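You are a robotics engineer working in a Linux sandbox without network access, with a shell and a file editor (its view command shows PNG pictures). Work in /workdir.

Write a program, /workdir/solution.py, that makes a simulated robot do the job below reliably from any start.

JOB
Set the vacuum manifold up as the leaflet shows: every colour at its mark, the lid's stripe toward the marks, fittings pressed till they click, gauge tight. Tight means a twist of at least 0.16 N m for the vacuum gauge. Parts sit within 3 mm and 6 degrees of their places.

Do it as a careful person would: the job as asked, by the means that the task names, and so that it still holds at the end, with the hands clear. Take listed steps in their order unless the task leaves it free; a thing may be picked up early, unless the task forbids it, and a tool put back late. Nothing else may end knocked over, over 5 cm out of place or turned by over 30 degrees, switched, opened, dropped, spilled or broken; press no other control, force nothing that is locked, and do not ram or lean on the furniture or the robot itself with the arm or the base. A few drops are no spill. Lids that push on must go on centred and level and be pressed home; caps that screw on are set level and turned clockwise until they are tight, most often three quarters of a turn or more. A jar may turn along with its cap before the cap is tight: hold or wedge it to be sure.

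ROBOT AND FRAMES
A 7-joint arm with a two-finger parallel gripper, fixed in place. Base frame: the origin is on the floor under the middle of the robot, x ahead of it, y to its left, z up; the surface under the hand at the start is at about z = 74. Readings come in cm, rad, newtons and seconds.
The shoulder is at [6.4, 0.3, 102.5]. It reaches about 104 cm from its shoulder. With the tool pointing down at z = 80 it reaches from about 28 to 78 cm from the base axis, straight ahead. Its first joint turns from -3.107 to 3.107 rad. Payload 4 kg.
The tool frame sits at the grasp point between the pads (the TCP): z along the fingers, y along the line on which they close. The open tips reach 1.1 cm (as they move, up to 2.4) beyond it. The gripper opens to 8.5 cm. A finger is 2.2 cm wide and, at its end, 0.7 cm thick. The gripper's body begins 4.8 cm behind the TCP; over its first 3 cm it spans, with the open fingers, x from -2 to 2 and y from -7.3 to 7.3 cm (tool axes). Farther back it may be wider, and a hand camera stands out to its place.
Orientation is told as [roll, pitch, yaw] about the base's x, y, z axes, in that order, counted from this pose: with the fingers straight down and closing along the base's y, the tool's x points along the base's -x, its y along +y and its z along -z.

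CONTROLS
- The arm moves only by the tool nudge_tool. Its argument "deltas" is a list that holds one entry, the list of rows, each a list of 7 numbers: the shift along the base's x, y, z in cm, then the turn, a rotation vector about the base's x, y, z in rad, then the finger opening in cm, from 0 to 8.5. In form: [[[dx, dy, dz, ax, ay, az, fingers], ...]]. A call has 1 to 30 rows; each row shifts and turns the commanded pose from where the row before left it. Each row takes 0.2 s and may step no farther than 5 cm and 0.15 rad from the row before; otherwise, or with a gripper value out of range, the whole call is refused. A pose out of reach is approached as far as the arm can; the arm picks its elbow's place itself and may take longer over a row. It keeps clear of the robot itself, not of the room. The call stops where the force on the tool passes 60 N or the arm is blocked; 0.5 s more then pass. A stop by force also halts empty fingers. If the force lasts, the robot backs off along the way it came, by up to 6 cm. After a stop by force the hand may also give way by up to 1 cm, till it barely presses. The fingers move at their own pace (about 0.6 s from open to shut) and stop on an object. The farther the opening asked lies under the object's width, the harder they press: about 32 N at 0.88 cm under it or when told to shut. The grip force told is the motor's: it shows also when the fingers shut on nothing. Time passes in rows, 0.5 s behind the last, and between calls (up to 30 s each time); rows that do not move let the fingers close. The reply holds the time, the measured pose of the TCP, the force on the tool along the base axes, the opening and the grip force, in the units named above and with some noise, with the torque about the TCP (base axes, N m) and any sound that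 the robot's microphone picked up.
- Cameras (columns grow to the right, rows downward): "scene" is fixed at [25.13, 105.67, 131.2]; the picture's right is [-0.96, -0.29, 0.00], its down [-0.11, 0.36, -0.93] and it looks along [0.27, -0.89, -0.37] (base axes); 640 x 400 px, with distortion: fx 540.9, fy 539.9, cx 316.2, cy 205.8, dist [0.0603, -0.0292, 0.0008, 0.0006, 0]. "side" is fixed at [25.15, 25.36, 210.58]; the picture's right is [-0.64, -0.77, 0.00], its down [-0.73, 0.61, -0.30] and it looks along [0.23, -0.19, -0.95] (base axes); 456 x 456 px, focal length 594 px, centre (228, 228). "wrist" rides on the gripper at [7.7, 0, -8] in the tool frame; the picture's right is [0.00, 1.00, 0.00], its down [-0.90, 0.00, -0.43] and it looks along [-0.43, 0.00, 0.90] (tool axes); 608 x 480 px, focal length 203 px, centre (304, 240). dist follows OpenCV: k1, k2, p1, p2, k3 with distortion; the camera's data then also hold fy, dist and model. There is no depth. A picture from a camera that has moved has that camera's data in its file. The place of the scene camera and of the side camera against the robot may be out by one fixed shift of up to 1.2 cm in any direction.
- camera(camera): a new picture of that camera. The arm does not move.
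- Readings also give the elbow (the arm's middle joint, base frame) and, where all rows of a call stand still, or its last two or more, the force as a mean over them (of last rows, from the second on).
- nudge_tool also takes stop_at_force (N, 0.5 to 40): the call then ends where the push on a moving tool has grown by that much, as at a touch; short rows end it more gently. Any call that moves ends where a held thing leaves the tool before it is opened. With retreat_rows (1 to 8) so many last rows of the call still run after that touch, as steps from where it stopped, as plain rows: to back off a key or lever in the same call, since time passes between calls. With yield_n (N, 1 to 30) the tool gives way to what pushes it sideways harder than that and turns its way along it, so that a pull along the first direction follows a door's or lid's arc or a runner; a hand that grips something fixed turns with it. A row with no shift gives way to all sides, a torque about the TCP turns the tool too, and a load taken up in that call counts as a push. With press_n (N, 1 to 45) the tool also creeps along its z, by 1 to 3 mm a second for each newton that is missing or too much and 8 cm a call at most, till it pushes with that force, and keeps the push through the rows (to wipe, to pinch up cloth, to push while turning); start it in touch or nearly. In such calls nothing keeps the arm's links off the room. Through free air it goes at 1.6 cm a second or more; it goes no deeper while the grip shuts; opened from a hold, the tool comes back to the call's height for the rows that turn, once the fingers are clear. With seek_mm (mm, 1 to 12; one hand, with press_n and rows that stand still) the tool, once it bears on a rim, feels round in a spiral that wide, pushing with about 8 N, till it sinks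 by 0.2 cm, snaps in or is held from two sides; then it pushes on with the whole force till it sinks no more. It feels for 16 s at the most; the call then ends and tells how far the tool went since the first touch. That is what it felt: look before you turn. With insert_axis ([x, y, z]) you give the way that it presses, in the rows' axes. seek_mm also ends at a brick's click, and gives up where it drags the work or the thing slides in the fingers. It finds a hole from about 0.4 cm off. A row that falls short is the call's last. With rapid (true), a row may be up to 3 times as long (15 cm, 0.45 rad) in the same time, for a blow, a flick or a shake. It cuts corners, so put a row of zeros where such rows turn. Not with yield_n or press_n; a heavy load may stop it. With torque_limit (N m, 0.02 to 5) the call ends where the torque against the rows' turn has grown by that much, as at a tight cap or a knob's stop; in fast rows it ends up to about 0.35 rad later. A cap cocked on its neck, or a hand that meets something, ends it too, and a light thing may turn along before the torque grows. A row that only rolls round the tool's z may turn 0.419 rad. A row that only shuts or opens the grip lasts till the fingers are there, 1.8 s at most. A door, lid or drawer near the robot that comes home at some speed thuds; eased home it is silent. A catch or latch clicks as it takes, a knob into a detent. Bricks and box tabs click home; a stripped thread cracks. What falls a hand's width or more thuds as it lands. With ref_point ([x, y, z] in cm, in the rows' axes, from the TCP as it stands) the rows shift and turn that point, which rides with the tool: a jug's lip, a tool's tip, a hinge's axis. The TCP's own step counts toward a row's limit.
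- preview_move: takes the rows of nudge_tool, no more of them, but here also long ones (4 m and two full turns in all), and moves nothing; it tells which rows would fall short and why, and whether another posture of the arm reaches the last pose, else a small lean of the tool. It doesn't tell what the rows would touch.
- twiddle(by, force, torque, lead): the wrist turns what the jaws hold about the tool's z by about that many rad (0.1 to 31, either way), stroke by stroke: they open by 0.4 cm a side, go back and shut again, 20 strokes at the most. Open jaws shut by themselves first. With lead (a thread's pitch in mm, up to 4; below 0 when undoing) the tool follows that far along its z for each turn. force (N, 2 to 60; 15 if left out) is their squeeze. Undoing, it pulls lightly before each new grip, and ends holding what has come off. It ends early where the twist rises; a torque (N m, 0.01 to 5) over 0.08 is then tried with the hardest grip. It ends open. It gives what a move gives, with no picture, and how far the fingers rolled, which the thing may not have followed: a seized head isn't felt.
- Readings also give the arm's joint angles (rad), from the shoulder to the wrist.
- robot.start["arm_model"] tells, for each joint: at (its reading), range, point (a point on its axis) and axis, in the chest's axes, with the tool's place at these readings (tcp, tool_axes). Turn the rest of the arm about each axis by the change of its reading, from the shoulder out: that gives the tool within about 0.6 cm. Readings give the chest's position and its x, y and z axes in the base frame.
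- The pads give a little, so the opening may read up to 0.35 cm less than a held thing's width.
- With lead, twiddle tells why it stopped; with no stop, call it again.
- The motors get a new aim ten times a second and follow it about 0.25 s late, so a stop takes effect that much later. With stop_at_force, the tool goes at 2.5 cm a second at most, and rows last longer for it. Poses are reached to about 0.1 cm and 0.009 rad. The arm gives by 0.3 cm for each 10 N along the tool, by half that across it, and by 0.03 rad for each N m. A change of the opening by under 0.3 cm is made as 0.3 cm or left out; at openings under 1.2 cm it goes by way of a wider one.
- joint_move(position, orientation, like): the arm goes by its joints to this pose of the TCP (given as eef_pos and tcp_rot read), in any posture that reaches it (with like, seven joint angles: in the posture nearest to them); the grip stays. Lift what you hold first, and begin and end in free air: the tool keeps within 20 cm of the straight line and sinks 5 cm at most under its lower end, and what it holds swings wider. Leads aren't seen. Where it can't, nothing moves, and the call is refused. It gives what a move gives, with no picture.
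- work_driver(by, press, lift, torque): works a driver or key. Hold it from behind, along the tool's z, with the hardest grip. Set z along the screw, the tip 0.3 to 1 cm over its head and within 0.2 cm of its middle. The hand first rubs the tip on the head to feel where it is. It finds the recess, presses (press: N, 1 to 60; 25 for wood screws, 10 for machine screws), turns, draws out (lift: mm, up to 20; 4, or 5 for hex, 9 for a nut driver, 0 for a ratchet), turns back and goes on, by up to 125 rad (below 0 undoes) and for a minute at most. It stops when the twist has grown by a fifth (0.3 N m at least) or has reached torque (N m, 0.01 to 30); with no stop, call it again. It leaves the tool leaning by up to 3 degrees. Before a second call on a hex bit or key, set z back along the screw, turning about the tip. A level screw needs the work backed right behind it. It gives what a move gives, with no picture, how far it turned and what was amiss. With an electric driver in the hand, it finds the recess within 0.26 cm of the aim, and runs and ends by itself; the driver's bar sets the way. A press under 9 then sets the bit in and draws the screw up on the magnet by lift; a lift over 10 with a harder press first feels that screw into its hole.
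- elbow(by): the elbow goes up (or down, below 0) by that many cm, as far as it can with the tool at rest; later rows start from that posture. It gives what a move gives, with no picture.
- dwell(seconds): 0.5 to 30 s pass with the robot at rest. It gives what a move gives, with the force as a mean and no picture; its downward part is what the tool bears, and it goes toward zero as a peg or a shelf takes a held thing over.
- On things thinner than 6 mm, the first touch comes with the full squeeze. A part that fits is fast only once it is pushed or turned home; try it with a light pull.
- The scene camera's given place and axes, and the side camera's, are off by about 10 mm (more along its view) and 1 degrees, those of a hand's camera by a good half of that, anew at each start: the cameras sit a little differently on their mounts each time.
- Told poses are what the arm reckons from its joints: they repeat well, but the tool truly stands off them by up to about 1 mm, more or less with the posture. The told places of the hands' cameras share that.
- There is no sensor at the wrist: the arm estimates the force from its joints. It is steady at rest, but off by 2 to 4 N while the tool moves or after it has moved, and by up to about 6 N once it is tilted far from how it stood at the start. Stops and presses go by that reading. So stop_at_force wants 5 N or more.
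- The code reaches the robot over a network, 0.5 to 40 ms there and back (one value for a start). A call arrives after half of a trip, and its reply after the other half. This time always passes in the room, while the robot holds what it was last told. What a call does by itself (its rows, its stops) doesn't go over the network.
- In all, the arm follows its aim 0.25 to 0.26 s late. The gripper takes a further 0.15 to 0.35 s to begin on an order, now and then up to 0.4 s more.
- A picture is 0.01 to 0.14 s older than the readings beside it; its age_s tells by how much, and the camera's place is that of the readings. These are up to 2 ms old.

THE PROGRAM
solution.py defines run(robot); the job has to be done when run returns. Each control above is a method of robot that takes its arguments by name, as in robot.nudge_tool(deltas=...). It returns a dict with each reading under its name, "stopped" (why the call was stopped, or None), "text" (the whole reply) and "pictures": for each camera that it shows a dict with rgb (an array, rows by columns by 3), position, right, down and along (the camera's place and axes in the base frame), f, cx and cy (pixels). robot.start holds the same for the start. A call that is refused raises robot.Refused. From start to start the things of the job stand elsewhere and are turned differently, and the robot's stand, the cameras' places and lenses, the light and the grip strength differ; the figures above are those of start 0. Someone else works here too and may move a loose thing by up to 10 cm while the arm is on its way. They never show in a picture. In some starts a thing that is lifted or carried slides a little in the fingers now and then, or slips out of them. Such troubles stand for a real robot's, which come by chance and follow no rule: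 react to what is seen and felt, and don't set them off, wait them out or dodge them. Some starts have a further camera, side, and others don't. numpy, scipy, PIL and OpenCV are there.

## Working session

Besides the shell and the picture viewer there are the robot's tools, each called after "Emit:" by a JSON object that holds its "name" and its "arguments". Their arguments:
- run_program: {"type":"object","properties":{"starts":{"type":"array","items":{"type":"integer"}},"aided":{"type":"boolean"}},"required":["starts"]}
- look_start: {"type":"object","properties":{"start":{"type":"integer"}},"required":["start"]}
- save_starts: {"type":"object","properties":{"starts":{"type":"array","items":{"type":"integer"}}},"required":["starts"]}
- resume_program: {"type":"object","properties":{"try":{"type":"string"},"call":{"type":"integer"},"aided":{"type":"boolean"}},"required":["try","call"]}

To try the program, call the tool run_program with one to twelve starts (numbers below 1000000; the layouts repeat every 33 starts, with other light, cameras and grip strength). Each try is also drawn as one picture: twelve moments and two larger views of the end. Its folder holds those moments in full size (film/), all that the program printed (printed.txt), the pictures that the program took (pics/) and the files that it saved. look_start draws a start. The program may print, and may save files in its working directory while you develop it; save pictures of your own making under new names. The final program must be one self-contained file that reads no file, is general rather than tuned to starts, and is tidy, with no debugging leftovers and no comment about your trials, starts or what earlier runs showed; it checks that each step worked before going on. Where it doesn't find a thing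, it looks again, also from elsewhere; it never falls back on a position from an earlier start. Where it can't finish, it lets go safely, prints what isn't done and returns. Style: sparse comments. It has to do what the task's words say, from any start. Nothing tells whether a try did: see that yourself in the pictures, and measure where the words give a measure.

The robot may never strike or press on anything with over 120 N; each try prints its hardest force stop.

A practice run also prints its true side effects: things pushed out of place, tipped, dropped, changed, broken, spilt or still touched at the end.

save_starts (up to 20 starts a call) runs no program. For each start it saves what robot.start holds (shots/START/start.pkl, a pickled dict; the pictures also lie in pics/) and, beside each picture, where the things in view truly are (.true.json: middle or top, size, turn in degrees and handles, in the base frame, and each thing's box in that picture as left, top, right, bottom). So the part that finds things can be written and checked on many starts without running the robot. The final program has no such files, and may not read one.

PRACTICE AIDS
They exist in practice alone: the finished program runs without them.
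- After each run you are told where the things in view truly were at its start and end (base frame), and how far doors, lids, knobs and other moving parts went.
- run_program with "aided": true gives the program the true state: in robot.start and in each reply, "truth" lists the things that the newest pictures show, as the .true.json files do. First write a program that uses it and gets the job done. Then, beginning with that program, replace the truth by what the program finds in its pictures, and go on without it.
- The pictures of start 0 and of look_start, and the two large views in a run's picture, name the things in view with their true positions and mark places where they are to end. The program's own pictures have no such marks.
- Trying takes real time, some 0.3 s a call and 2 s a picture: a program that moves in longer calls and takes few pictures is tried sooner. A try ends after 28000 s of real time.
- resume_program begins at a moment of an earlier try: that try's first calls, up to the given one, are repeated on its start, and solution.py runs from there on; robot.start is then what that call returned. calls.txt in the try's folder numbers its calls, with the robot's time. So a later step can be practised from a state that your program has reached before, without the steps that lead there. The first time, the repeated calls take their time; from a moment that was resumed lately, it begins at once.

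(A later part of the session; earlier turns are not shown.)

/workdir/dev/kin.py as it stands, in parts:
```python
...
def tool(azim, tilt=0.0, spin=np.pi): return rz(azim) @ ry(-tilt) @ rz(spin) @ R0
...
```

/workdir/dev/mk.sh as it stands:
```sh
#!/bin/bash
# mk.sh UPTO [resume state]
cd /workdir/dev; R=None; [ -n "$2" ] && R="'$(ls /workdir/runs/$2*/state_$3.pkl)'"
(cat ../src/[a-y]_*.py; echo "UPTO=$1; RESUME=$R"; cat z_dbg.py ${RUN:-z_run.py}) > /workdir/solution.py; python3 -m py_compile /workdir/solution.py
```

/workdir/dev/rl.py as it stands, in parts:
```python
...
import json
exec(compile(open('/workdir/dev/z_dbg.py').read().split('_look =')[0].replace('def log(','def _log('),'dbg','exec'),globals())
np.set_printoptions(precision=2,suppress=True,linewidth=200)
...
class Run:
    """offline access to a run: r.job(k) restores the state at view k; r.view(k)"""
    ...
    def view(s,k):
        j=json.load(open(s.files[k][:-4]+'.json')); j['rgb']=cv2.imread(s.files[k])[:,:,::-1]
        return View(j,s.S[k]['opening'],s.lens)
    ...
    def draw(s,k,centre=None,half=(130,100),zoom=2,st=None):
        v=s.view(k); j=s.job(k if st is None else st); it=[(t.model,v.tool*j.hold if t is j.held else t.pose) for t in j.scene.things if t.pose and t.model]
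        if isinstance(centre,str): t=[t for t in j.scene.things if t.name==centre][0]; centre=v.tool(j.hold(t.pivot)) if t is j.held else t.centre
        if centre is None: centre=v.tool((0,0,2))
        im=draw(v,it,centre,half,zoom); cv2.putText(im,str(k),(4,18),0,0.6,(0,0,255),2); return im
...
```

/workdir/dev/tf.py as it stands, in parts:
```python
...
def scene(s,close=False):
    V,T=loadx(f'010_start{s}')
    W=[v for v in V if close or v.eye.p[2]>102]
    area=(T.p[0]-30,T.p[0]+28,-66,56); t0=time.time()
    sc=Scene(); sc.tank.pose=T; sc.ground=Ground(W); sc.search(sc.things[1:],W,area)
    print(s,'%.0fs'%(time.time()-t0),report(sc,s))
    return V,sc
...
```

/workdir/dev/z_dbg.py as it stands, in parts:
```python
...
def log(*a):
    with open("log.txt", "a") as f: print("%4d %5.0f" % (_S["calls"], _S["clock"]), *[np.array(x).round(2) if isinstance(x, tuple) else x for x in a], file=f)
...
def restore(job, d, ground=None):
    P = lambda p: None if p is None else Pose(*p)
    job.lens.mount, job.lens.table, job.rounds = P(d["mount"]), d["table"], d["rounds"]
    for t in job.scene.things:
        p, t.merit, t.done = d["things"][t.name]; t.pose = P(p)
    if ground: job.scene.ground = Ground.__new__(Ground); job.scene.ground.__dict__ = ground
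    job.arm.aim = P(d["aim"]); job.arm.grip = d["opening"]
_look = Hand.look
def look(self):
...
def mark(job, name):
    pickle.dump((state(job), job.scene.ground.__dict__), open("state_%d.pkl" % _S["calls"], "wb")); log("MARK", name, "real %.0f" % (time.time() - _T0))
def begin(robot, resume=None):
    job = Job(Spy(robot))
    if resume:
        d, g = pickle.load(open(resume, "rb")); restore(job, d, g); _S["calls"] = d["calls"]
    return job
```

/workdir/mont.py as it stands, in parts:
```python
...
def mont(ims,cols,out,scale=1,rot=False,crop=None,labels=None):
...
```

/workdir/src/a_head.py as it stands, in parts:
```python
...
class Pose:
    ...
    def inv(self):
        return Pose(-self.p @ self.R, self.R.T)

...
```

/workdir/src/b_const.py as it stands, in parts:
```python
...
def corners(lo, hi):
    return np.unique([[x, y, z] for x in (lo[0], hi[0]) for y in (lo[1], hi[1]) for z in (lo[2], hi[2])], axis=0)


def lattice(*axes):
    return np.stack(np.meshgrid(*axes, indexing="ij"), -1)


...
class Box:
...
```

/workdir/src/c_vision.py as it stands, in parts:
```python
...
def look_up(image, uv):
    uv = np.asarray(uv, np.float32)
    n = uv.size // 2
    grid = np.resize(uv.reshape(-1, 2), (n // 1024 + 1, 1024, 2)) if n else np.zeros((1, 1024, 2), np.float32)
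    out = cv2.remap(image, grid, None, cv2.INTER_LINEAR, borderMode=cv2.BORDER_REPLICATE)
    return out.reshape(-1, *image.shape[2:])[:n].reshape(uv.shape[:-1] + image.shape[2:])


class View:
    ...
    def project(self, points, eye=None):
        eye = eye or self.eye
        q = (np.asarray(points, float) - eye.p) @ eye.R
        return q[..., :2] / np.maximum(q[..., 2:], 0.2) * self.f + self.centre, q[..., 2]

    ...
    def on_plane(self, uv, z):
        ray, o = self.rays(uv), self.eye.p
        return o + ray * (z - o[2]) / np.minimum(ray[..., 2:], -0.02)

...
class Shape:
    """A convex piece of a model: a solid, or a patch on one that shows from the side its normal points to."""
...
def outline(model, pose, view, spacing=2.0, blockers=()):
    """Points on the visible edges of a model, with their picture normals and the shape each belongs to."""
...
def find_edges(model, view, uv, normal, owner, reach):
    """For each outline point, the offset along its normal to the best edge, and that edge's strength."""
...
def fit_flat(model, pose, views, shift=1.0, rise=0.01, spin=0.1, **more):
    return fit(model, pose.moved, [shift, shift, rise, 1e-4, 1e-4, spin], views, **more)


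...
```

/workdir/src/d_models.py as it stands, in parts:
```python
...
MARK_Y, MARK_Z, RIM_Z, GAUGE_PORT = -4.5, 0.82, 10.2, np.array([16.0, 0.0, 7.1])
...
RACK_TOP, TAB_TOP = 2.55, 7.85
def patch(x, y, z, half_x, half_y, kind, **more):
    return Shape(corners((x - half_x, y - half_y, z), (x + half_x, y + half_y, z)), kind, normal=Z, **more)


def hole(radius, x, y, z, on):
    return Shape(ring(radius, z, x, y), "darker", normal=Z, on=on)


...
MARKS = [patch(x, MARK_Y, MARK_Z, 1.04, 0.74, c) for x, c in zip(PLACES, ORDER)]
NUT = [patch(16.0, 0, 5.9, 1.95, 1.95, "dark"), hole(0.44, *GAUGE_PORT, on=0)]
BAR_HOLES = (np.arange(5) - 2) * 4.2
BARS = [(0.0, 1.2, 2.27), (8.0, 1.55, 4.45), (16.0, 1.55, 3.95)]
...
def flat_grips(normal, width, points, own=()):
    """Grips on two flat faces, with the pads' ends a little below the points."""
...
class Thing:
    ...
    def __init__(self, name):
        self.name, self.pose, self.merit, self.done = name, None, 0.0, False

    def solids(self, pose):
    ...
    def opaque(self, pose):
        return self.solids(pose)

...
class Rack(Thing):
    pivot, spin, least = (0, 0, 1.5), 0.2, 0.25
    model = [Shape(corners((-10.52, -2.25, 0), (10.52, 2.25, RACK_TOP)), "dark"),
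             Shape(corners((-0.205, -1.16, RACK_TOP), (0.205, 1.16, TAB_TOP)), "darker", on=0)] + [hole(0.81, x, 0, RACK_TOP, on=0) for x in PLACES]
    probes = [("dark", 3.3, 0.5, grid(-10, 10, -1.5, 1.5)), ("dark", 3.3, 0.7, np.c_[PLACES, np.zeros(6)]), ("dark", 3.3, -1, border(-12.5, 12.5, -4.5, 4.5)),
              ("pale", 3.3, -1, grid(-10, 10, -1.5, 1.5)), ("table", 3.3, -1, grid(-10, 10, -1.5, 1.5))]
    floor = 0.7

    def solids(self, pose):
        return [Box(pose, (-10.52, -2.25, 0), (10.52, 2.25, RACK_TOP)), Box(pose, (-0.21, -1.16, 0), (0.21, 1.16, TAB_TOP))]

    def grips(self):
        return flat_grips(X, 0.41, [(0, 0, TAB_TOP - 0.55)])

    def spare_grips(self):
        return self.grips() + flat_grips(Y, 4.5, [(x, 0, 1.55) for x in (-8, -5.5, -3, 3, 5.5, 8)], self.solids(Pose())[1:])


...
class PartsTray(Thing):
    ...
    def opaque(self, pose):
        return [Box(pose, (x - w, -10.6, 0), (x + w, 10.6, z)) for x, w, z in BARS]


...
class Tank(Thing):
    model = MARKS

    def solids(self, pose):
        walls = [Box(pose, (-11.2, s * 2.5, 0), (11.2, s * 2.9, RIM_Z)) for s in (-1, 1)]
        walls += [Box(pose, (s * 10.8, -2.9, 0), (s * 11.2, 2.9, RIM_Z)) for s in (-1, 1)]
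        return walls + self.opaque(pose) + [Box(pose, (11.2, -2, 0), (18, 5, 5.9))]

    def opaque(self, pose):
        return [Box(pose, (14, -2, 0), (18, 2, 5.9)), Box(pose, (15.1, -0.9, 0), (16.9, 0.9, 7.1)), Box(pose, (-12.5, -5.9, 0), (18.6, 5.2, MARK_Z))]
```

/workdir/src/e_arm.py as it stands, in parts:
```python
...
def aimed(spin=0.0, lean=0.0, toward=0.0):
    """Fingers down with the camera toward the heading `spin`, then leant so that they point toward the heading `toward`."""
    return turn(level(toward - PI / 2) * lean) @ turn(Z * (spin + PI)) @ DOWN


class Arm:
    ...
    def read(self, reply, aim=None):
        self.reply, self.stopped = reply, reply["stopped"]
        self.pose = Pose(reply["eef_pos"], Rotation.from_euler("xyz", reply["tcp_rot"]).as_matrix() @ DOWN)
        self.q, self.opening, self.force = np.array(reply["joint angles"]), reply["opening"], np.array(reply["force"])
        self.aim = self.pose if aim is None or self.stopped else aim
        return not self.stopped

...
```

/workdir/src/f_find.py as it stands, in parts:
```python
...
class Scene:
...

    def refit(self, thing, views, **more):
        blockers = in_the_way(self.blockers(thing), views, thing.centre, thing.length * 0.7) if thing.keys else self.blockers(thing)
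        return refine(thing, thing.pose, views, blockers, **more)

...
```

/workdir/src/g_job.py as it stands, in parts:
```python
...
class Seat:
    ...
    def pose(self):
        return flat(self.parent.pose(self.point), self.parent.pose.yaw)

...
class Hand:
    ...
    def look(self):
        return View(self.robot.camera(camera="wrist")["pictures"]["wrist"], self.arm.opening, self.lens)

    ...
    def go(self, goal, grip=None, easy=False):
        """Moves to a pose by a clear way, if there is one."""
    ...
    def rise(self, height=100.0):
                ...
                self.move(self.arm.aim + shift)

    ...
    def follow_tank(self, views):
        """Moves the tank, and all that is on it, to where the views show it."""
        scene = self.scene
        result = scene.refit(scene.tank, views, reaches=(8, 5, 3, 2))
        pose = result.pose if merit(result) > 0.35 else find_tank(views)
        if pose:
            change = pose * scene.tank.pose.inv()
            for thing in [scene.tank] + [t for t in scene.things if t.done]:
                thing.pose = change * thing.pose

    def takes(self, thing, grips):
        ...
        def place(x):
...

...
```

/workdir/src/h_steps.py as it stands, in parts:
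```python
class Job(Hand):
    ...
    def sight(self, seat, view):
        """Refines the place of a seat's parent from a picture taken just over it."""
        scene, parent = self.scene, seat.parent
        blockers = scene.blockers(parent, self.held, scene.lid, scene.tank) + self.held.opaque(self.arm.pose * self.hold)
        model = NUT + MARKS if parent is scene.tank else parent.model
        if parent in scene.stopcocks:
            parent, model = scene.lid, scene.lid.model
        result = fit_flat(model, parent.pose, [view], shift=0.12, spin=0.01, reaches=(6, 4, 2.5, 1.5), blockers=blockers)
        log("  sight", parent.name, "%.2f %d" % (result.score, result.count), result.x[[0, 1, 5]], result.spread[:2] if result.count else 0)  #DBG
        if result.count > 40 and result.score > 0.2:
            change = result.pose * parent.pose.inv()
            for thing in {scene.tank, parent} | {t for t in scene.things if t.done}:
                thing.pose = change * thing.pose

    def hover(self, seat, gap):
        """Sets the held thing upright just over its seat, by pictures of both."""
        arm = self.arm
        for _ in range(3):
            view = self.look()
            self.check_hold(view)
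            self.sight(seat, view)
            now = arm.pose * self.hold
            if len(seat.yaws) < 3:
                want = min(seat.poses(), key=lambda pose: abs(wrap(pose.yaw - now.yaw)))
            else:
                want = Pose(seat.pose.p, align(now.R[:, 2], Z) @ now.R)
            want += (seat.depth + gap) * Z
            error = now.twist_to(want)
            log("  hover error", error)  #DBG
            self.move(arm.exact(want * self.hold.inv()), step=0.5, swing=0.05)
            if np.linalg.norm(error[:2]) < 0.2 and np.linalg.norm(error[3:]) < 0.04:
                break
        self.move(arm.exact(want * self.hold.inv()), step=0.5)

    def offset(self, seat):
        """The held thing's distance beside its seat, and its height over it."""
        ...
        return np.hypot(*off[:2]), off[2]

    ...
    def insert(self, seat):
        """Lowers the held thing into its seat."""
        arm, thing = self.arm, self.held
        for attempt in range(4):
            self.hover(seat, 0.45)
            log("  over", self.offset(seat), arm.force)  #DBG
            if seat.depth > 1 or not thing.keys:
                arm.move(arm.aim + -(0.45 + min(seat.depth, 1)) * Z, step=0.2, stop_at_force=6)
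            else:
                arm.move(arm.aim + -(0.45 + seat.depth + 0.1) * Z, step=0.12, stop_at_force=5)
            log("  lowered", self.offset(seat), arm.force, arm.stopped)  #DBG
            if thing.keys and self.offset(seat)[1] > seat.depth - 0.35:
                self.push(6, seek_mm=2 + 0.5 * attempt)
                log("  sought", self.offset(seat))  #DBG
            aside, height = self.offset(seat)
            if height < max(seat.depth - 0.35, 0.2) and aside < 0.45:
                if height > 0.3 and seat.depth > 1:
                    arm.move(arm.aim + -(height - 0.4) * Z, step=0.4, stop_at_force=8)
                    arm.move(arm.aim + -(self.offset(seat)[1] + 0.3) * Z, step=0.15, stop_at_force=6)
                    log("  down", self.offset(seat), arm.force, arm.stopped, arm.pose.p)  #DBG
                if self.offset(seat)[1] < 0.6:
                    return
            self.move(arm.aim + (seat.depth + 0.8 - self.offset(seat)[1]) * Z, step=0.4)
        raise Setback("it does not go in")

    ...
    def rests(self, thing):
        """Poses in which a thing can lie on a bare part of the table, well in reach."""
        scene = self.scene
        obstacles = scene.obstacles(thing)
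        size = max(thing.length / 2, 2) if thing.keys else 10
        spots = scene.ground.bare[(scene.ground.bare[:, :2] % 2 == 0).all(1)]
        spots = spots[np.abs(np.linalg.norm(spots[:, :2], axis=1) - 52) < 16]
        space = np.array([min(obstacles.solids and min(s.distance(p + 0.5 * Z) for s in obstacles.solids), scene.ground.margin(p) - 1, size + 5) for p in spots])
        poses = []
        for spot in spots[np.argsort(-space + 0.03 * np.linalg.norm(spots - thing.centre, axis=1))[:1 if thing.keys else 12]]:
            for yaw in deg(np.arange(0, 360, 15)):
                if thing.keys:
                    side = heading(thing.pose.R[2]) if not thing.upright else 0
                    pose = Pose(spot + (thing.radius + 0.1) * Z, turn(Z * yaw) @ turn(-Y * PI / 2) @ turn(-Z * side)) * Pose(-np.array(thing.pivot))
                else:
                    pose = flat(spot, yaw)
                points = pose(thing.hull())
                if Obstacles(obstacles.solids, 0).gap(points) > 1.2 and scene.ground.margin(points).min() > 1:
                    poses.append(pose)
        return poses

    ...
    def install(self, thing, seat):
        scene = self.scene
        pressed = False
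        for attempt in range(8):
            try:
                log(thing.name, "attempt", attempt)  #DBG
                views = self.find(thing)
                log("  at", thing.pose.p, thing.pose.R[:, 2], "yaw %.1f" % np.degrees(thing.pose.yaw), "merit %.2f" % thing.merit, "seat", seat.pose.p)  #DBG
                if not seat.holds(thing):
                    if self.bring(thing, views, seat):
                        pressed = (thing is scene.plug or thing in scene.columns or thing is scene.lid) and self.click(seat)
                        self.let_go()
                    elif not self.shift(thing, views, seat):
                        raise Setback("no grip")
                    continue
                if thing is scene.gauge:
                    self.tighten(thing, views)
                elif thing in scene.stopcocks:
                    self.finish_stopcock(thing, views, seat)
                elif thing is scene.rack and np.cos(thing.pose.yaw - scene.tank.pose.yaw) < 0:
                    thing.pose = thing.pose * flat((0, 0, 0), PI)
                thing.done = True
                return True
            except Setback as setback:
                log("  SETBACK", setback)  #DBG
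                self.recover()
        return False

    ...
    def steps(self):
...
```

Emit:
{"name": "resume_program", "arguments": {"try": "011_start1", "call": 79}}

```text
start 1: the program ran to its end; ended at 264 s after 3 calls; force stops 0; side effects: none; picture: runs/013_start1/film.png
truly, at the start (base frame, cm): manifold tank middle [68.4, -10.3, 79.1], turned -93.0 degrees; collection rack middle [81.5, -45.6, 78.8], turned -32.0 degrees; manifold lid middle [64.0, -41.2, 76.4], turned -88.0 degrees; red collection tube middle [71.7, 24.7, 79.2], turned -90.0 degrees; yellow collection tube middle [71.7, 12.1, 79.2], turned -90.0 degrees; green collection tube middle [71.7, 20.5, 79.2], turned -90.0 degrees; blue collection tube middle [71.7, 28.9, 79.2], turned -90.0 degrees; purple collection tube middle [71.7, 16.3, 79.2], turned -90.0 degrees; red stopcock middle [55.4, 12.1, 77.1], turned -90.0 degrees; red filter column middle [47.8, 20.9, 74.8], turned -157.0 degrees; yellow stopcock middle [58.7, 23.9, 75.6], turned -70.0 degrees; yellow filter column middle [60.4, 14.2, 75.9], turned -20.0 degrees; green stopcock middle [69.2, 24.2, 75.6], turned -2.0 degrees; green filter column middle [48.8, 13.3, 75.2], turned -179.0 degrees; blanking plug middle [47.7, -30.3, 74.6], turned 74.0 degrees; blue stopcock middle [53.5, 24.5, 75.6], turned 13.0 degrees
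truly, at the end (base frame, cm): manifold tank middle [68.4, -10.3, 79.1], turned -92.0 degrees; collection rack middle [81.5, -45.6, 78.8], turned -32.0 degrees; manifold lid middle [64.0, -41.2, 76.4], turned -88.0 degrees; red collection tube middle [71.7, 24.7, 79.2], turned -90.0 degrees; yellow collection tube middle [71.7, 12.1, 79.2], turned -90.0 degrees; green collection tube middle [71.7, 20.5, 79.2], turned -90.0 degrees; blue collection tube middle [71.7, 28.9, 79.2], turned -90.0 degrees; purple collection tube middle [71.7, 16.3, 79.2], turned -90.0 degrees; red stopcock middle [55.4, 12.1, 77.1], turned -90.0 degrees; red filter column middle [47.8, 20.9, 74.8], turned -157.0 degrees; yellow stopcock middle [58.7, 23.9, 75.6], turned -70.0 degrees; yellow filter column middle [60.4, 14.2, 75.9], turned -20.0 degrees; green stopcock middle [69.2, 24.2, 75.6], turned -2.0 degrees; green filter column middle [48.8, 13.3, 75.2], turned -179.0 degrees; blanking plug middle [47.7, -30.3, 74.6], turned 74.0 degrees; blue stopcock middle [53.5, 24.5, 75.6], turned 13.0 degrees
```

```bash
cd /workdir; cat runs/013_start1/log.txt; cut -c1-400 runs/013_start1/replies.txt
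```

```text
  80   260 0 -2.7 False
  80   260 -10.9 0 False
  80   260 -10.9 -2.7 False
  80   260 0 2.7 False
  80   260 -10.9 2.7 False
  81   264 10.9 2.7 True
  82   264   look 0
  82   264 10.9 -2.7 False
  82   264 0 -9 False
  82   264 MARK rim real 4
80 nudge_tool {} 4 clock: 259.6 | eef_pos: [68.0, -23.25, 100.03] | tcp_rot: [-0.012, -0.002, 0.915] | force: [-1.8, -0.4, 0.4] | torque: [0.07, -0.37, 0.02] | opening: 5.54 | gripper_force: 0.2 | joint angles: [-0.274, 0.974, 0.41, 0.457, -0.342, 1.728, -1.773] | elbow: [39.51, -10.0, 125.91] | joints allow a turn about the tool's z of: [1.396, -4.887] | chest position: [-0.01, 0.01, 102.48] | ch
81 nudge_tool {} 21 clock: 264.5 | eef_pos: [63.44, -19.03, 85.62] | tcp_rot: [0.002, 0.002, -3.142] | force: [-0.4, 0.1, 1.3] | torque: [-0.14, -0.09, 0.02] | opening: 5.54 | gripper_force: 0.0 | joint angles: [-0.312, 0.862, 0.019, 1.147, -0.014, 1.131, 0.332] | elbow: [36.2, -10.31, 129.9] | joints allow a turn about the tool's z of: [3.84, -3.142] | chest position: [-0.01, 0.01, 102.48] | ches
82 camera {'camera': 'wrist'} 0 taken
```

```bash
cd /workdir/dev; cat > r_rim.py <<'E'
def run(robot):
    job = begin(robot, RESUME)
    t = job.scene.tank.pose
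    job.rise()
    for (x, y, z) in ((0, 2.7, 17), (-10.9, 2.7, 17), (10.9, 2.7, 17), (0, -2.7, 17), (-10.9, -2.7, 17), (10.9, -2.7, 17), (-7,0,17), (7,0,17)):
        for dz in (0, 2, 4, 5, 6):
            R = aimed(0)
            eye = t((x, y, z + dz))
            ok = job.go(Pose(eye - R @ job.lens.mount.p, R))
            if ok:
                log(x, y, z + dz); job.look(); break
    mark(job, "rim")
E
RUN=r_rim.py ./mk.sh 2 011_start1 79
```

```text
(no output)
```

Emit:
{"name": "resume_program", "arguments": {"try": "011_start1", "call": 79}}

```text
start 1: the program ran to its end; ended at 274 s after 17 calls; force stops 0; side effects: none; picture: runs/014_start1/film.png
truly, at the start (base frame, cm): manifold tank middle [68.4, -10.3, 79.1], turned -93.0 degrees; collection rack middle [81.5, -45.6, 78.8], turned -32.0 degrees; manifold lid middle [64.0, -41.2, 76.4], turned -88.0 degrees; red collection tube middle [71.7, 24.7, 79.2], turned -90.0 degrees; yellow collection tube middle [71.7, 12.1, 79.2], turned -90.0 degrees; green collection tube middle [71.7, 20.5, 79.2], turned -90.0 degrees; blue collection tube middle [71.7, 28.9, 79.2], turned -90.0 degrees; purple collection tube middle [71.7, 16.3, 79.2], turned -90.0 degrees; red stopcock middle [55.4, 12.1, 77.1], turned -90.0 degrees; red filter column middle [47.8, 20.9, 74.8], turned -157.0 degrees; yellow stopcock middle [58.7, 23.9, 75.6], turned -70.0 degrees; yellow filter column middle [60.4, 14.2, 75.9], turned -20.0 degrees; green stopcock middle [69.2, 24.2, 75.6], turned -2.0 degrees; green filter column middle [48.8, 13.3, 75.2], turned -179.0 degrees; blanking plug middle [47.7, -30.3, 74.6], turned 74.0 degrees; blue stopcock middle [53.5, 24.5, 75.6], turned 13.0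 degrees
truly, at the end (base frame, cm): manifold tank middle [68.4, -10.3, 79.1], turned -92.0 degrees; collection rack middle [81.5, -45.6, 78.8], turned -32.0 degrees; manifold lid middle [64.0, -41.2, 76.4], turned -88.0 degrees; red collection tube middle [71.7, 24.7, 79.2], turned -90.0 degrees; yellow collection tube middle [71.7, 12.1, 79.2], turned -90.0 degrees; green collection tube middle [71.7, 20.5, 79.2], turned -90.0 degrees; blue collection tube middle [71.7, 28.9, 79.2], turned -90.0 degrees; purple collection tube middle [71.7, 16.3, 79.2], turned -90.0 degrees; red stopcock middle [55.4, 12.1, 77.1], turned -90.0 degrees; red filter column middle [47.8, 20.9, 74.8], turned -157.0 degrees; yellow stopcock middle [58.7, 23.9, 75.6], turned -70.0 degrees; yellow filter column middle [60.4, 14.2, 75.9], turned -20.0 degrees; green stopcock middle [69.2, 24.2, 75.6], turned -2.0 degrees; green filter column middle [48.8, 13.3, 75.2], turned -179.0 degrees; blanking plug middle [47.7, -30.3, 74.6], turned 74.0 degrees; blue stopcock middle [53.5, 24.5, 75.6], turned 13.0 degrees
```

```bash
cd /workdir/dev; grep -v look ../runs/014_start1/log.txt; python3 - <<'E'
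from rl import *
r=Run('014_start1')
j=r.job(0)
t=j.scene.tank
vs=[r.view(k) for k in range(len(r.S))]
for v in vs:
    f=fit_flat(MARKS,t.pose,[v],reaches=(8,5,3,2)); print(v.eye.p,'%.2f %d'%(f.score,f.count),f.pose.p,np.degrees(f.pose.yaw).round(2))
f=fit_flat(MARKS,t.pose,vs,reaches=(8,5,3,2)); print(f.pose.p,np.degrees(f.pose.yaw)); tp=f.pose
ims=[]
for k in (0,3,1,4):
    v=vs[k]
    # rectify to the rim plane: 1 cm = 56 px
    s=56; g=lattice(np.arange(-4,4,1/s)[::-1],np.arange(-13,13,1/s))
    P=np.stack([g[...,1],g[...,0],np.full(g.shape[:2],RIM_Z)],-1)
    im=look_up(v.rgb,v.project(tp(P))[0]); im=np.clip((im-0.25)*2*255,0,255).astype(np.uint8)[:,:,::-1].copy()
    for hx,hy in ((10.8,2.5),(11.2,2.9)):
        for x,y in [(x,y) for x in np.linspace(-hx,hx,13) for y in (-hy,hy)]+[(x,y) for y in np.linspace(-hy,hy,4) for x in (-hx,hx)]:
            cv2.circle(im,(int(round((x+13)*s)),int(round((4-y)*s))),2,(0,0,255),-1)
    ims.append(im)
mont(ims[:2],1,'/workdir/v/a.png'); mont(ims[2:],1,'/workdir/v/b.png')
E
```

```text
  81   263 0 2.7 21
  83   264 -10.9 2.7 21
  85   266 10.9 2.7 19
  87   268 0 -2.7 17
  89   269 -10.9 -2.7 17
  91   271 10.9 -2.7 17
  93   272 -7 0 17
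  95   274 7 0 17
  96   274 MARK rim real 13
[71.79 -7.33 94.93] 0.65 195 [68.92 -7.23 74.  ] -92.65
[72.24  3.42 94.95] 0.62 192 [68.91 -7.18 74.  ] -92.65
[ 71.29 -18.32  92.95] 0.68 223 [68.97 -7.24 74.  ] -92.64
[66.33 -7.14 91.03] 0.88 284 [68.89 -7.25 74.  ] -92.62
[66.84  3.79 91.01] 0.81 277 [68.87 -7.18 74.  ] -92.59
[ 65.89 -18.06  91.04] 0.81 299 [68.95 -7.26 74.  ] -92.67
[69.4  -0.28 90.97] 0.59 253 [68.86 -7.22 74.  ] -92.65
[ 68.69 -14.35  90.98] 0.57 265 [68.94 -7.24 74.  ] -92.67
[68.9  -7.23 73.98] -92.60350967996908
```

View /workdir/v/a.png

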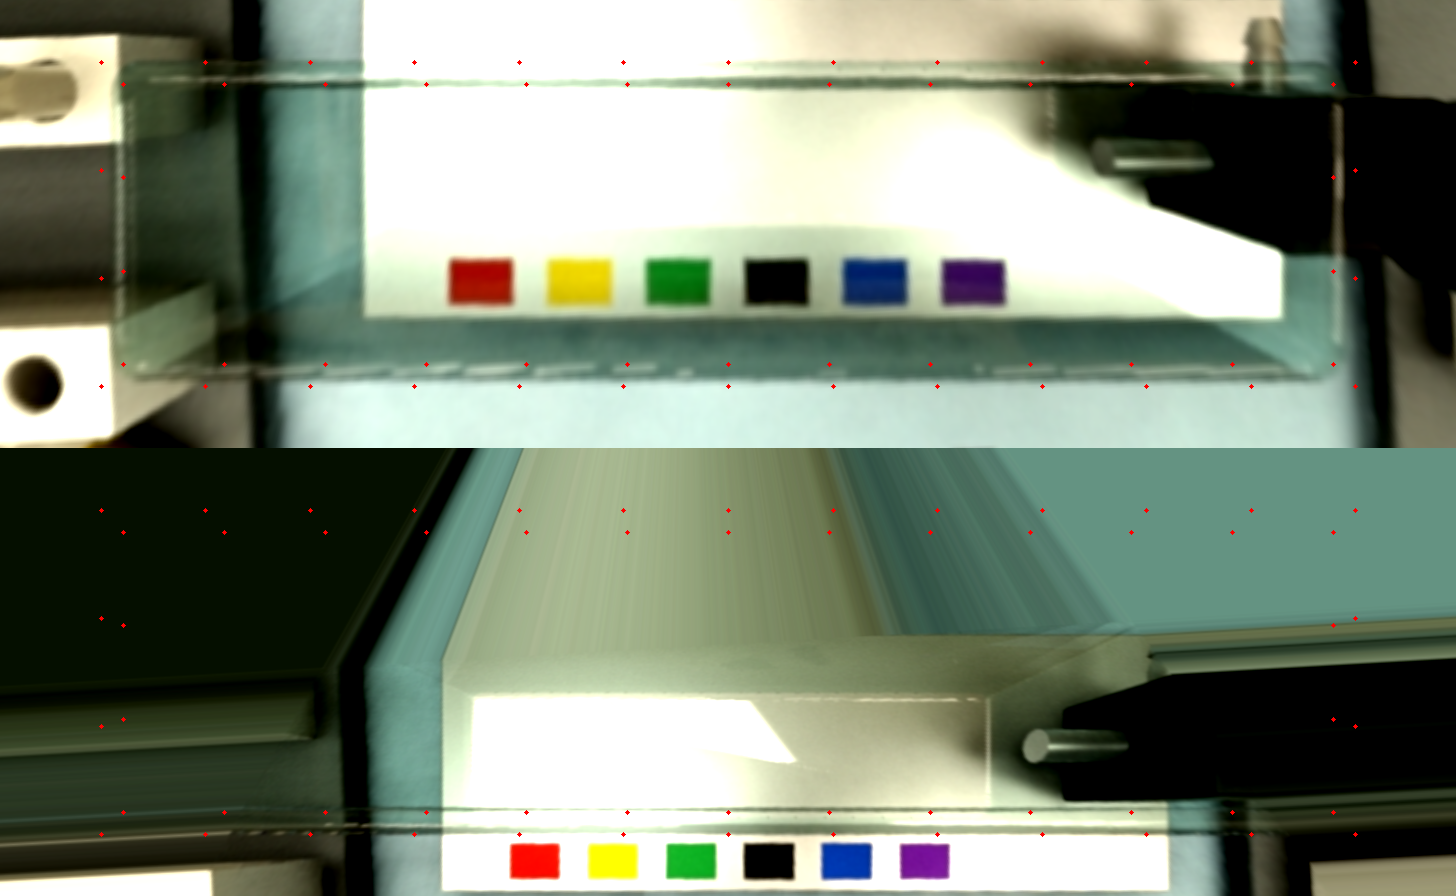

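```bash
cd /workdir/dev; python3 - <<'E'
from rl import *
r=Run('014_start1')
j=r.job(0)
t=j.scene.tank
vs=[r.view(k) for k in range(len(r.S))]
f=fit_flat(MARKS,t.pose,vs,reaches=(8,5,3,2)); tp=f.pose
ims=[]
for k,sx in ((1,-1),(2,1),(4,-1),(5,1)):
    v=vs[k]
    s=110; g=lattice(np.arange(-3.6,3.6,1/s)[::-1],np.arange(-1.7,1.7,1/s)+sx*10.6)
    P=np.stack([g[...,1],g[...,0],np.full(g.shape[:2],RIM_Z)],-1)
    im=look_up(v.rgb,v.project(tp(P))[0]); im=np.clip(im**0.7*255,0,255).astype(np.uint8)[:,:,::-1].copy()
    for hx,hy in ((10.8,2.5),(11.2,2.9)):
        for x,y in [(x,y) for x in np.linspace(-hx,hx,43) for y in (-hy,hy)]+[(x,y) for y in np.linspace(-hy,hy,9) for x in (-hx,hx)]:
            cv2.circle(im,(int(round((x+1.7-sx*10.6)*s)),int(round((3.6-y)*s))),2,(0,0,255),-1)
    ims.append(im); print(tp.inv()(v.eye.p))
mont(ims,4,'/workdir/v/a.png')
E
```

```text
[-10.79   2.85  20.96]
[10.97  2.89 18.97]
[-10.92  -2.56  17.02]
[10.96 -2.52 17.06]
```

View /workdir/v/a.png

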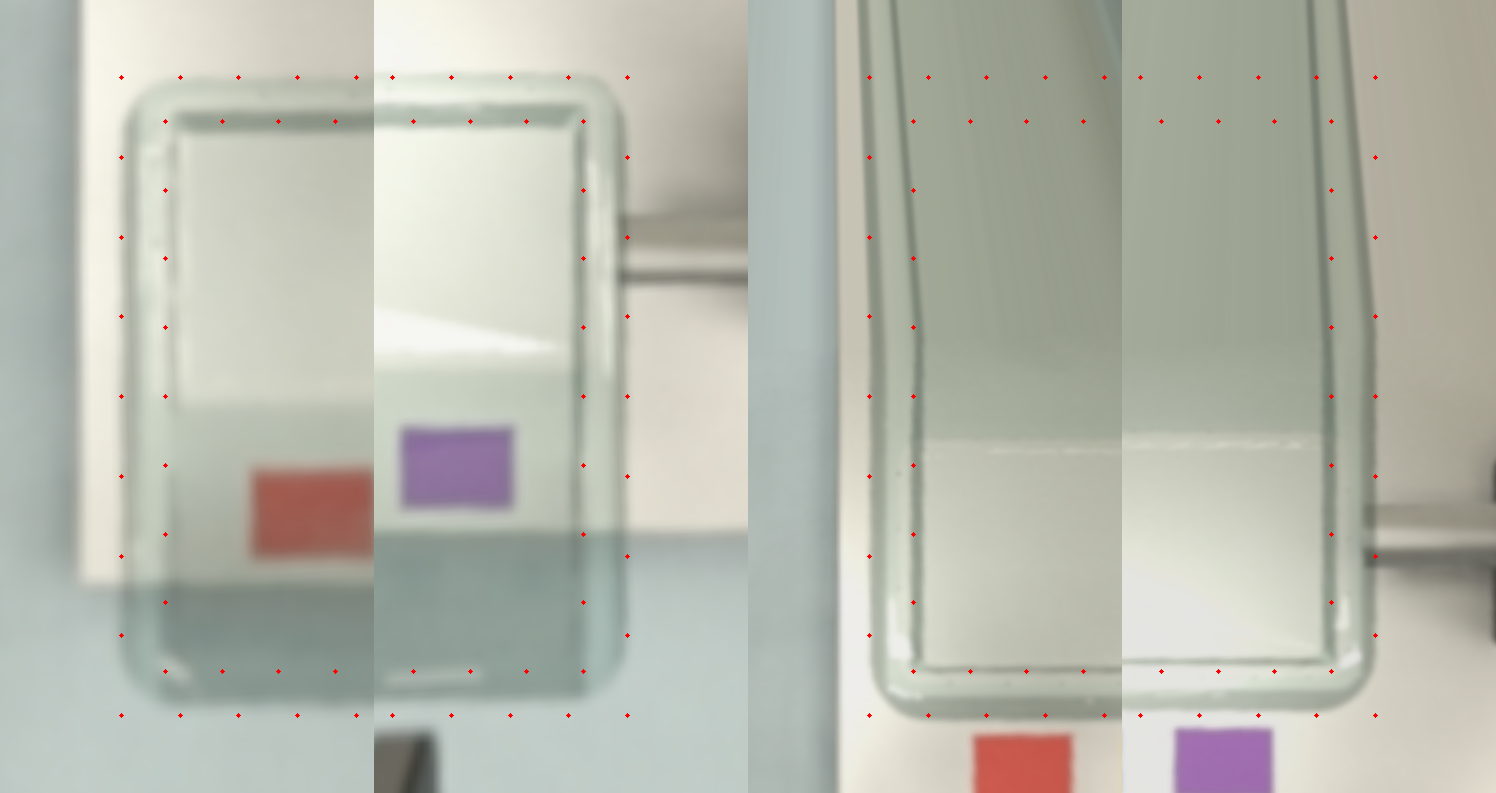

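```bash
cd /workdir/dev; python3 - <<'E'
from rl import *
def plate(x0,x1,y0,y1):
    return [Shape(corners((x0,y0,0.8),(x1,y1,0.8)),"lighter",normal=Z)]
for name,ks in (('014_start1',None),('011_start1',range(1,16))):
    r=Run(name); t=r.job(-1 if ks is None else 15).scene.tank
    for k in ks or range(len(r.S)):
        v=r.view(k)
        f=fit_flat(MARKS,t.pose,[v],reaches=(8,5,3,2))
        if f.count<150: continue
        m=plate(-12.45,18.55,-5.85,5.15)
        P,uv,n,o=outline(m,f.pose,v,1.5,t.opaque(f.pose)[:2])
        off,s=find_edges(m,v,uv,n,o,3)
        Q=f.pose.inv()(v.on_plane(uv+n*off[:,None],f.pose.p[2]+0.8))
        out=[]
        for ax,val in ((0,-12.45),(0,18.55),(1,-5.85),(1,5.15)):
            kk=(np.abs(P[:,ax]-val)<1e-3)&(s>0.5)
            out.append('%6.2f(%3d)'%(np.median(Q[kk,ax]) if kk.sum()>3 else 0,kk.sum()))
        print(name,k,f.pose.inv()(v.eye.p).round(0),*out)
E
```

```text
014_start1 0 [-0.  3. 21.] -12.18(  5)  18.54(  7)  -5.68( 44)   5.07( 56)
014_start1 1 [-11.   3.  21.] -12.21( 15)  18.48(  5)  -5.68( 44)   5.06( 51)
014_start1 2 [11.  3. 19.]   0.00(  0)  18.60(  6)  -5.69( 40)   5.08( 55)
014_start1 3 [ 0. -3. 17.]   0.00(  1)  18.54(  5)  -5.72( 39)   0.00(  1)
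014_start1 4 [-11.  -3.  17.]   0.00(  1)   0.00(  0)  -5.71( 34)   0.00(  1)
014_start1 5 [11. -3. 17.]   0.00(  0)  18.60(  5)  -5.73( 38)   0.00(  0)
014_start1 6 [-7.  0. 17.]   0.00(  0)  18.50(  4)  -5.68( 41)   5.05( 21)
014_start1 7 [ 7.  0. 17.]   0.00(  0)  18.58(  8)  -5.70( 39)   5.06( 45)
011_start1 1 [ 0. -7. 23.]   0.00(  0)  18.60(  4)  -5.75( 51)   5.04( 19)
011_start1 2 [10. -3. 24.] -12.14( 10)  18.57(  8)  -5.75( 48)   5.05( 41)
011_start1 3 [-10.  -3.  24.] -12.20(  7)  18.61(  6)  -5.74( 47)   5.06( 17)
011_start1 4 [ 2. -8. 23.] -12.14(  6)   0.00(  0)  -5.76( 39)   0.00(  0)
011_start1 7 [  4. -12.  29.] -12.15(  5)   0.00(  0)  -5.78( 44)   0.00(  0)
011_start1 10 [-0. -6. 14.]   0.00(  0)   0.00(  1)  -5.74( 39)   0.00(  0)
011_start1 12 [-21. -10.  20.] -12.30( 13)   0.00(  0)  -5.78( 23)   0.00(  0)
011_start1 15 [-22.  -2.  20.] -12.31( 20)   0.00(  0)  -5.72( 28)   5.05(  5)
```

```bash
cd /workdir; python3 - <<'E'
import re
def sub(f,a,b,n=1):
    s=open(f).read(); assert s.count(a)>=1,(f,a); open(f,'w').write(s.replace(a,b) if n==0 else s.replace(a,b,n))
d='src/d_models.py'
sub(d,'''NUT = [patch(16.0, 0, 5.9, 1.95, 1.95, "dark"), hole(0.44, *GAUGE_PORT, on=0)]\n''','')
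sub(d,'''        self.name, self.pose, self.merit, self.done = name, None, 0.0, False
''','''        self.name, self.pose, self.merit, self.done, self.parent = name, None, 0.0, False, None

    def rides_on(self, other):
        return self is other or self.parent is not None and self.parent.rides_on(other)
''')
sub(d,'''    model = MARKS

    def solids(self, pose):
        walls = [Box(pose, (-11.2, s * 2.5, 0), (11.2, s * 2.9, RIM_Z)) for s in (-1, 1)]
        walls += [Box(pose, (s * 10.8, -2.9, 0), (s * 11.2, 2.9, RIM_Z)) for s in (-1, 1)]''','''    model = [patch(3.185, -0.325, 0.8, 15.385, 5.385, "lighter", weight=0.6), patch(16.0, 0, 5.9, 1.95, 1.95, "dark"), hole(0.44, *GAUGE_PORT, on=1)]
    model += [Shape(mark.points, mark.kind, Z, on=0) for mark in MARKS]

    def solids(self, pose):
        walls = [Box(pose, (-11.2, s * 2.4, 0), (11.2, s * 2.9, RIM_Z)) for s in (-1, 1)]
        walls += [Box(pose, (s * 10.7, -2.9, 0), (s * 11.2, 2.9, RIM_Z)) for s in (-1, 1)]''')
sub(d,'corners((-0.205, -1.16, RACK_TOP), (0.205, 1.16, TAB_TOP))','corners((-0.3, -1.16, RACK_TOP), (0.3, 1.16, TAB_TOP))')
sub(d,'Box(pose, (-0.21, -1.16, 0), (0.21, 1.16, TAB_TOP))','Box(pose, (-0.3, -1.16, 0), (0.3, 1.16, TAB_TOP))')
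sub(d,'flat_grips(X, 0.41,','flat_grips(X, 0.65,')
f='src/f_find.py'
sub(f,'''    def refit(self, thing, views, **more):''','''    def place(self, thing, pose):
        """Gives a thing a new pose; what is mounted on it goes along."""
        change = pose * thing.pose.inv()
        for other in self.things:
            if other.rides_on(thing):
                other.pose = change * other.pose

    def refit(self, thing, views, **more):''')
g='src/g_job.py'
sub(g,'''            change = pose * scene.tank.pose.inv()
            for thing in [scene.tank] + [t for t in scene.things if t.done]:
                thing.pose = change * thing.pose
''','''            scene.place(scene.tank, pose)
''')
h='src/h_steps.py'
s=open(h).read()
a=s.index('        scene, parent = self.scene, seat.parent'); b=s.index('    def hover(')
s=s[:a]+'''        scene = self.scene
        for thing in [t for t in (scene.tank, scene.rack, scene.lid) if seat.parent.rides_on(t)]:
            blockers = scene.blockers(thing, self.held, scene.tank) + self.held.opaque(self.arm.pose * self.hold)
            result = fit_flat(thing.model, thing.pose, [view], shift=0.15, spin=0.015, reaches=(6, 4, 2.5, 1.5), blockers=blockers)
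            log("  sight", thing.name, "%.2f %d" % (result.score, result.count), result.x[[0, 1, 5]] * (1, 1, 57.3) if result.count else 0, result.spread[:2] if result.count else 0)  #DBG
            if result.count > 40 and result.score > 0.2:
                scene.place(thing, result.pose)

'''+s[b:]
s=s.replace('''            if thing.keys and self.offset(seat)[1] > seat.depth - 0.35:''','''            if self.offset(seat)[1] > seat.depth - 0.35:''')
s=s.replace('''                thing.done = True
''','''                thing.done, thing.parent = True, seat.parent
''')
open(h,'w').write(s)
sub('dev/z_dbg.py','''p, t.merit, t.done = d["things"][t.name]; t.pose = P(p)
''','''p, t.merit, t.done = d["things"][t.name]; t.pose = P(p)
    for t, seat in job.steps():
        if t.done: t.parent = seat.parent
''')
E
cd dev; python3 - <<'E'
from rl import *
r=Run('012_start1')
for k in (8,9,10,11):
    j=r.job(k); v=r.view(k); j.arm.pose=v.tool
    seat=list(j.steps())[1][1]
    j.sight(seat,v); print(j.scene.tank.pose.p,np.degrees(j.scene.tank.pose.yaw))
E
```

```text
[68.8  -7.17 74.  ] -92.14015389285947
[68.8  -7.19 74.  ] -92.08776852072918
[68.81 -7.2  74.  ] -92.12497218037768
[68.81 -7.18 74.  ] -92.11233740944412
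```

```bash
cd /workdir; sed -n '15,32p' runs/012_start1/replies.txt | cut -c1-330; cd dev;  python3 - <<'E'
from rl import *
r=Run('012_start1')
t=r.job(4).scene.tank
for k in (4,5,6,7,8):
    v=r.view(k); f=fit_flat(t.model,t.pose,[v],reaches=(8,5,3,2)); print(k,v.eye.p,v.tool.p,'%.2f %d'%(f.score,f.count),f.pose.p,np.degrees(f.pose.yaw))
mont([r.draw(k,None,(304,240),1.2) for k in (4,5,6,7)],2,'/workdir/v/a.png')
E
```

```text
94 nudge_tool {} 2 clock: 284.5 | eef_pos: [52.16, -7.35, 77.99] | tcp_rot: [-0.002, -0.606, 1.051] | force: [-0.9, -0.9, 0.1] | torque: [0.07, -0.08, 0.06] | opening: 4.46 | gripper_force: 43.8 | joint angles: [-0.71, 0.822, -0.243, 1.892, -0.806, 0.616, -0.84] | elbow: [28.9, -20.41, 131.31] | joints allow a turn about the too
95 nudge_tool {'stop_at_force': 6} 6 clock: 286.5 | eef_pos: [52.01, -7.39, 76.92] | tcp_rot: [0.007, -0.611, 1.047] | force: [-0.9, -1.0, 3.2] | torque: [-0.06, -0.09, 0.13] | opening: 4.46 | gripper_force: 43.6 | joint angles: [-0.719, 0.848, -0.246, 1.89, -0.813, 0.606, -0.82] | elbow: [29.32, -21.1, 130.4] | joints allow a t
96 nudge_tool {} 1 clock: 287.6 | eef_pos: [52.13, -7.38, 76.92] | tcp_rot: [0.007, -0.609, 1.046] | force: [-1.6, -0.7, 1.5] | mean force: [-1.51, -0.84, 1.63] | torque: [0.04, -0.15, 0.1] | opening: 5.98 | gripper_force: 0.0 | joint angles: [-0.716, 0.85, -0.244, 1.887, -0.813, 0.606, -0.824] | elbow: [29.4, -21.11, 130.4] | j
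97 nudge_tool {} 2 clock: 288.6 | eef_pos: [52.13, -7.38, 76.92] | tcp_rot: [0.007, -0.609, 1.046] | force: [-1.6, -0.7, 1.4] | mean force: [-1.58, -0.78, 1.46] | torque: [0.05, -0.15, 0.1] | opening: 5.98 | gripper_force: 0.0 | joint angles: [-0.716, 0.85, -0.244, 1.887, -0.813, 0.606, -0.824] | elbow: [29.4, -21.11, 130.4] | j
98 nudge_tool {} 3 clock: 289.7 | eef_pos: [52.07, -7.36, 78.32] | tcp_rot: [0.007, -0.609, 1.046] | force: [-1.9, -0.5, -0.1] | torque: [0.17, -0.22, -0.17] | opening: 5.98 | gripper_force: 0.0 | joint angles: [-0.709, 0.815, -0.234, 1.89, -0.803, 0.634, -0.848] | elbow: [28.8, -20.3, 131.51] | joints allow a turn about the too
99 nudge_tool {} 2 clock: 290.6 | eef_pos: [52.03, -7.37, 80.43] | tcp_rot: [0.005, -0.609, 1.045] | force: [-0.9, -0.3, 1.2] | torque: [0.07, -0.24, -0.16] | opening: 5.98 | gripper_force: 0.1 | joint angles: [-0.698, 0.764, -0.216, 1.887, -0.785, 0.679, -0.89] | elbow: [27.89, -19.12, 132.91] | joints allow a turn about the to
100 nudge_tool {} 6 clock: 292.7 | eef_pos: [56.26, -0.27, 86.97] | tcp_rot: [-0.136, -0.225, 0.449] | force: [0.0, -1.1, 0.4] | torque: [0.09, -0.02, 0.0] | opening: 8.53 | gripper_force: 0.0 | joint angles: [0.485, 0.571, 0.691, 1.883, -0.625, 0.614, -2.15] | elbow: [26.7, 10.2, 137.7] | joints allow a turn about the tool's z 
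101 camera {'camera': 'wrist'} 0 taken
102 nudge_tool {} 30 clock: 299.3 | eef_pos: [63.41, -3.31, 86.99] | tcp_rot: [-0.045, -0.063, -2.103] | force: [-0.9, -0.3, 2.0] | torque: [-0.03, -0.21, 0.04] | opening: 8.53 | gripper_force: 0.1 | joint angles: [-0.148, 0.845, -0.223, 1.162, 0.209, 1.225, 0.951] | elbow: [37.0, -5.21, 130.51] | joints allow a turn about the t
103 nudge_tool {} 14 clock: 302.7 | eef_pos: [66.29, -4.52, 85.09] | tcp_rot: [-0.003, 0.002, -0.614] | force: [-1.0, -0.9, 1.5] | torque: [0.02, -0.33, -0.05] | opening: 8.53 | gripper_force: 0.0 | joint angles: [-0.33, 0.946, -0.571, 1.129, 0.492, 1.197, 2.304] | elbow: [37.89, -11.62, 127.3] | joints allow a turn about the to
104 camera {'camera': 'wrist'} 0 taken
105 nudge_tool {} 4 clock: 304.7 | eef_pos: [54.07, -3.87, 86.23] | tcp_rot: [-0.002, 0.003, -0.517] | force: [-0.8, -0.1, 1.2] | torque: [0.06, -0.18, -0.03] | opening: 1.48 | gripper_force: 0.1 | joint angles: [-0.475, 0.707, -0.639, 1.632, 0.487, 0.972, 2.295] | elbow: [29.72, -12.91, 134.7] | joints allow a turn about the to
106 nudge_tool {} 2 clock: 305.6 | eef_pos: [54.08, -3.88, 86.22] | tcp_rot: [-0.002, 0.003, -0.517] | force: [-0.7, -0.1, 1.3] | mean force: [-0.76, -0.09, 1.29] | torque: [0.04, -0.16, -0.05] | opening: 1.48 | gripper_force: 0.0 | joint angles: [-0.475, 0.707, -0.639, 1.63, 0.487, 0.972, 2.295] | elbow: [29.72, -12.91, 134.7] 
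107 camera {'camera': 'wrist'} 0 taken
108 nudge_tool {} 2 clock: 306.6 | eef_pos: [54.02, -4.01, 83.89] | tcp_rot: [-0.002, -0.009, -0.527] | force: [-1.1, 1.1, 2.5] | torque: [-0.23, -0.24, -0.02] | opening: 1.48 | gripper_force: 0.1 | joint angles: [-0.461, 0.731, -0.611, 1.67, 0.518, 0.901, 2.258] | elbow: [30.61, -13.0, 134.01] | joints allow a turn about the to
109 nudge_tool {'stop_at_force': 9} 5 clock: 308.1 | eef_pos: [53.95, -4.03, 82.67] | tcp_rot: [-0.002, -0.007, -0.525] | force: [0.1, -0.3, 2.2] | torque: [0.08, -0.11, 0.08] | opening: 1.48 | gripper_force: 0.1 | joint angles: [-0.454, 0.75, -0.599, 1.682, 0.532, 0.873, 2.246] | elbow: [31.28, -13.09, 133.51] | joints allow a 
110 nudge_tool {} 1 clock: 309.7 | eef_pos: [54.02, -4.11, 82.68] | tcp_rot: [-0.005, -0.014, -0.525] | force: [-0.5, -0.4, 2.3] | mean force: [-0.23, -0.23, 2.33] | torque: [0.12, -0.19, 0.1] | opening: 0.61 | gripper_force: 43.1 | joint angles: [-0.45, 0.747, -0.593, 1.684, 0.539, 0.867, 2.241] | elbow: [31.19, -12.9, 133.59] 
111 nudge_tool {} 3 clock: 310.8 | eef_pos: [54.05, -4.11, 83.67] | tcp_rot: [-0.007, -0.014, -0.527] | force: [-1.3, 0.0, 1.2] | torque: [0.06, -0.2, -0.07] | opening: 0.61 | gripper_force: 43.1 | joint angles: [-0.454, 0.733, -0.604, 1.676, 0.527, 0.894, 2.248] | elbow: [30.69, -12.79, 134.0] | joints allow a turn about the to
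4 [47.61 -3.93 93.44] [56.35 -0.27 86.98] 0.48 392 [68.87 -7.25 74.  ] -92.76846975839511
5 [59.66 -0.59 93.53] [66.39 -4.55 85.13] 0.72 330 [68.91 -7.27 74.  ] -92.68554957120813
6 [47.1  -0.64 94.67] [54.18 -3.91 86.25] 0.60 113 [68.67 -7.22 74.  ] -91.73017996983897
7 [46.94 -0.61 94.  ] [54.1  -4.06 85.73] 0.46 103 [68.65 -7.24 74.  ] -91.96149345814032
8 [ 76.86  -6.75 102.92] [69.01 -7.05 94.57] 0.20 341 [68.79 -7.15 74.  ] -92.04152833836739
```

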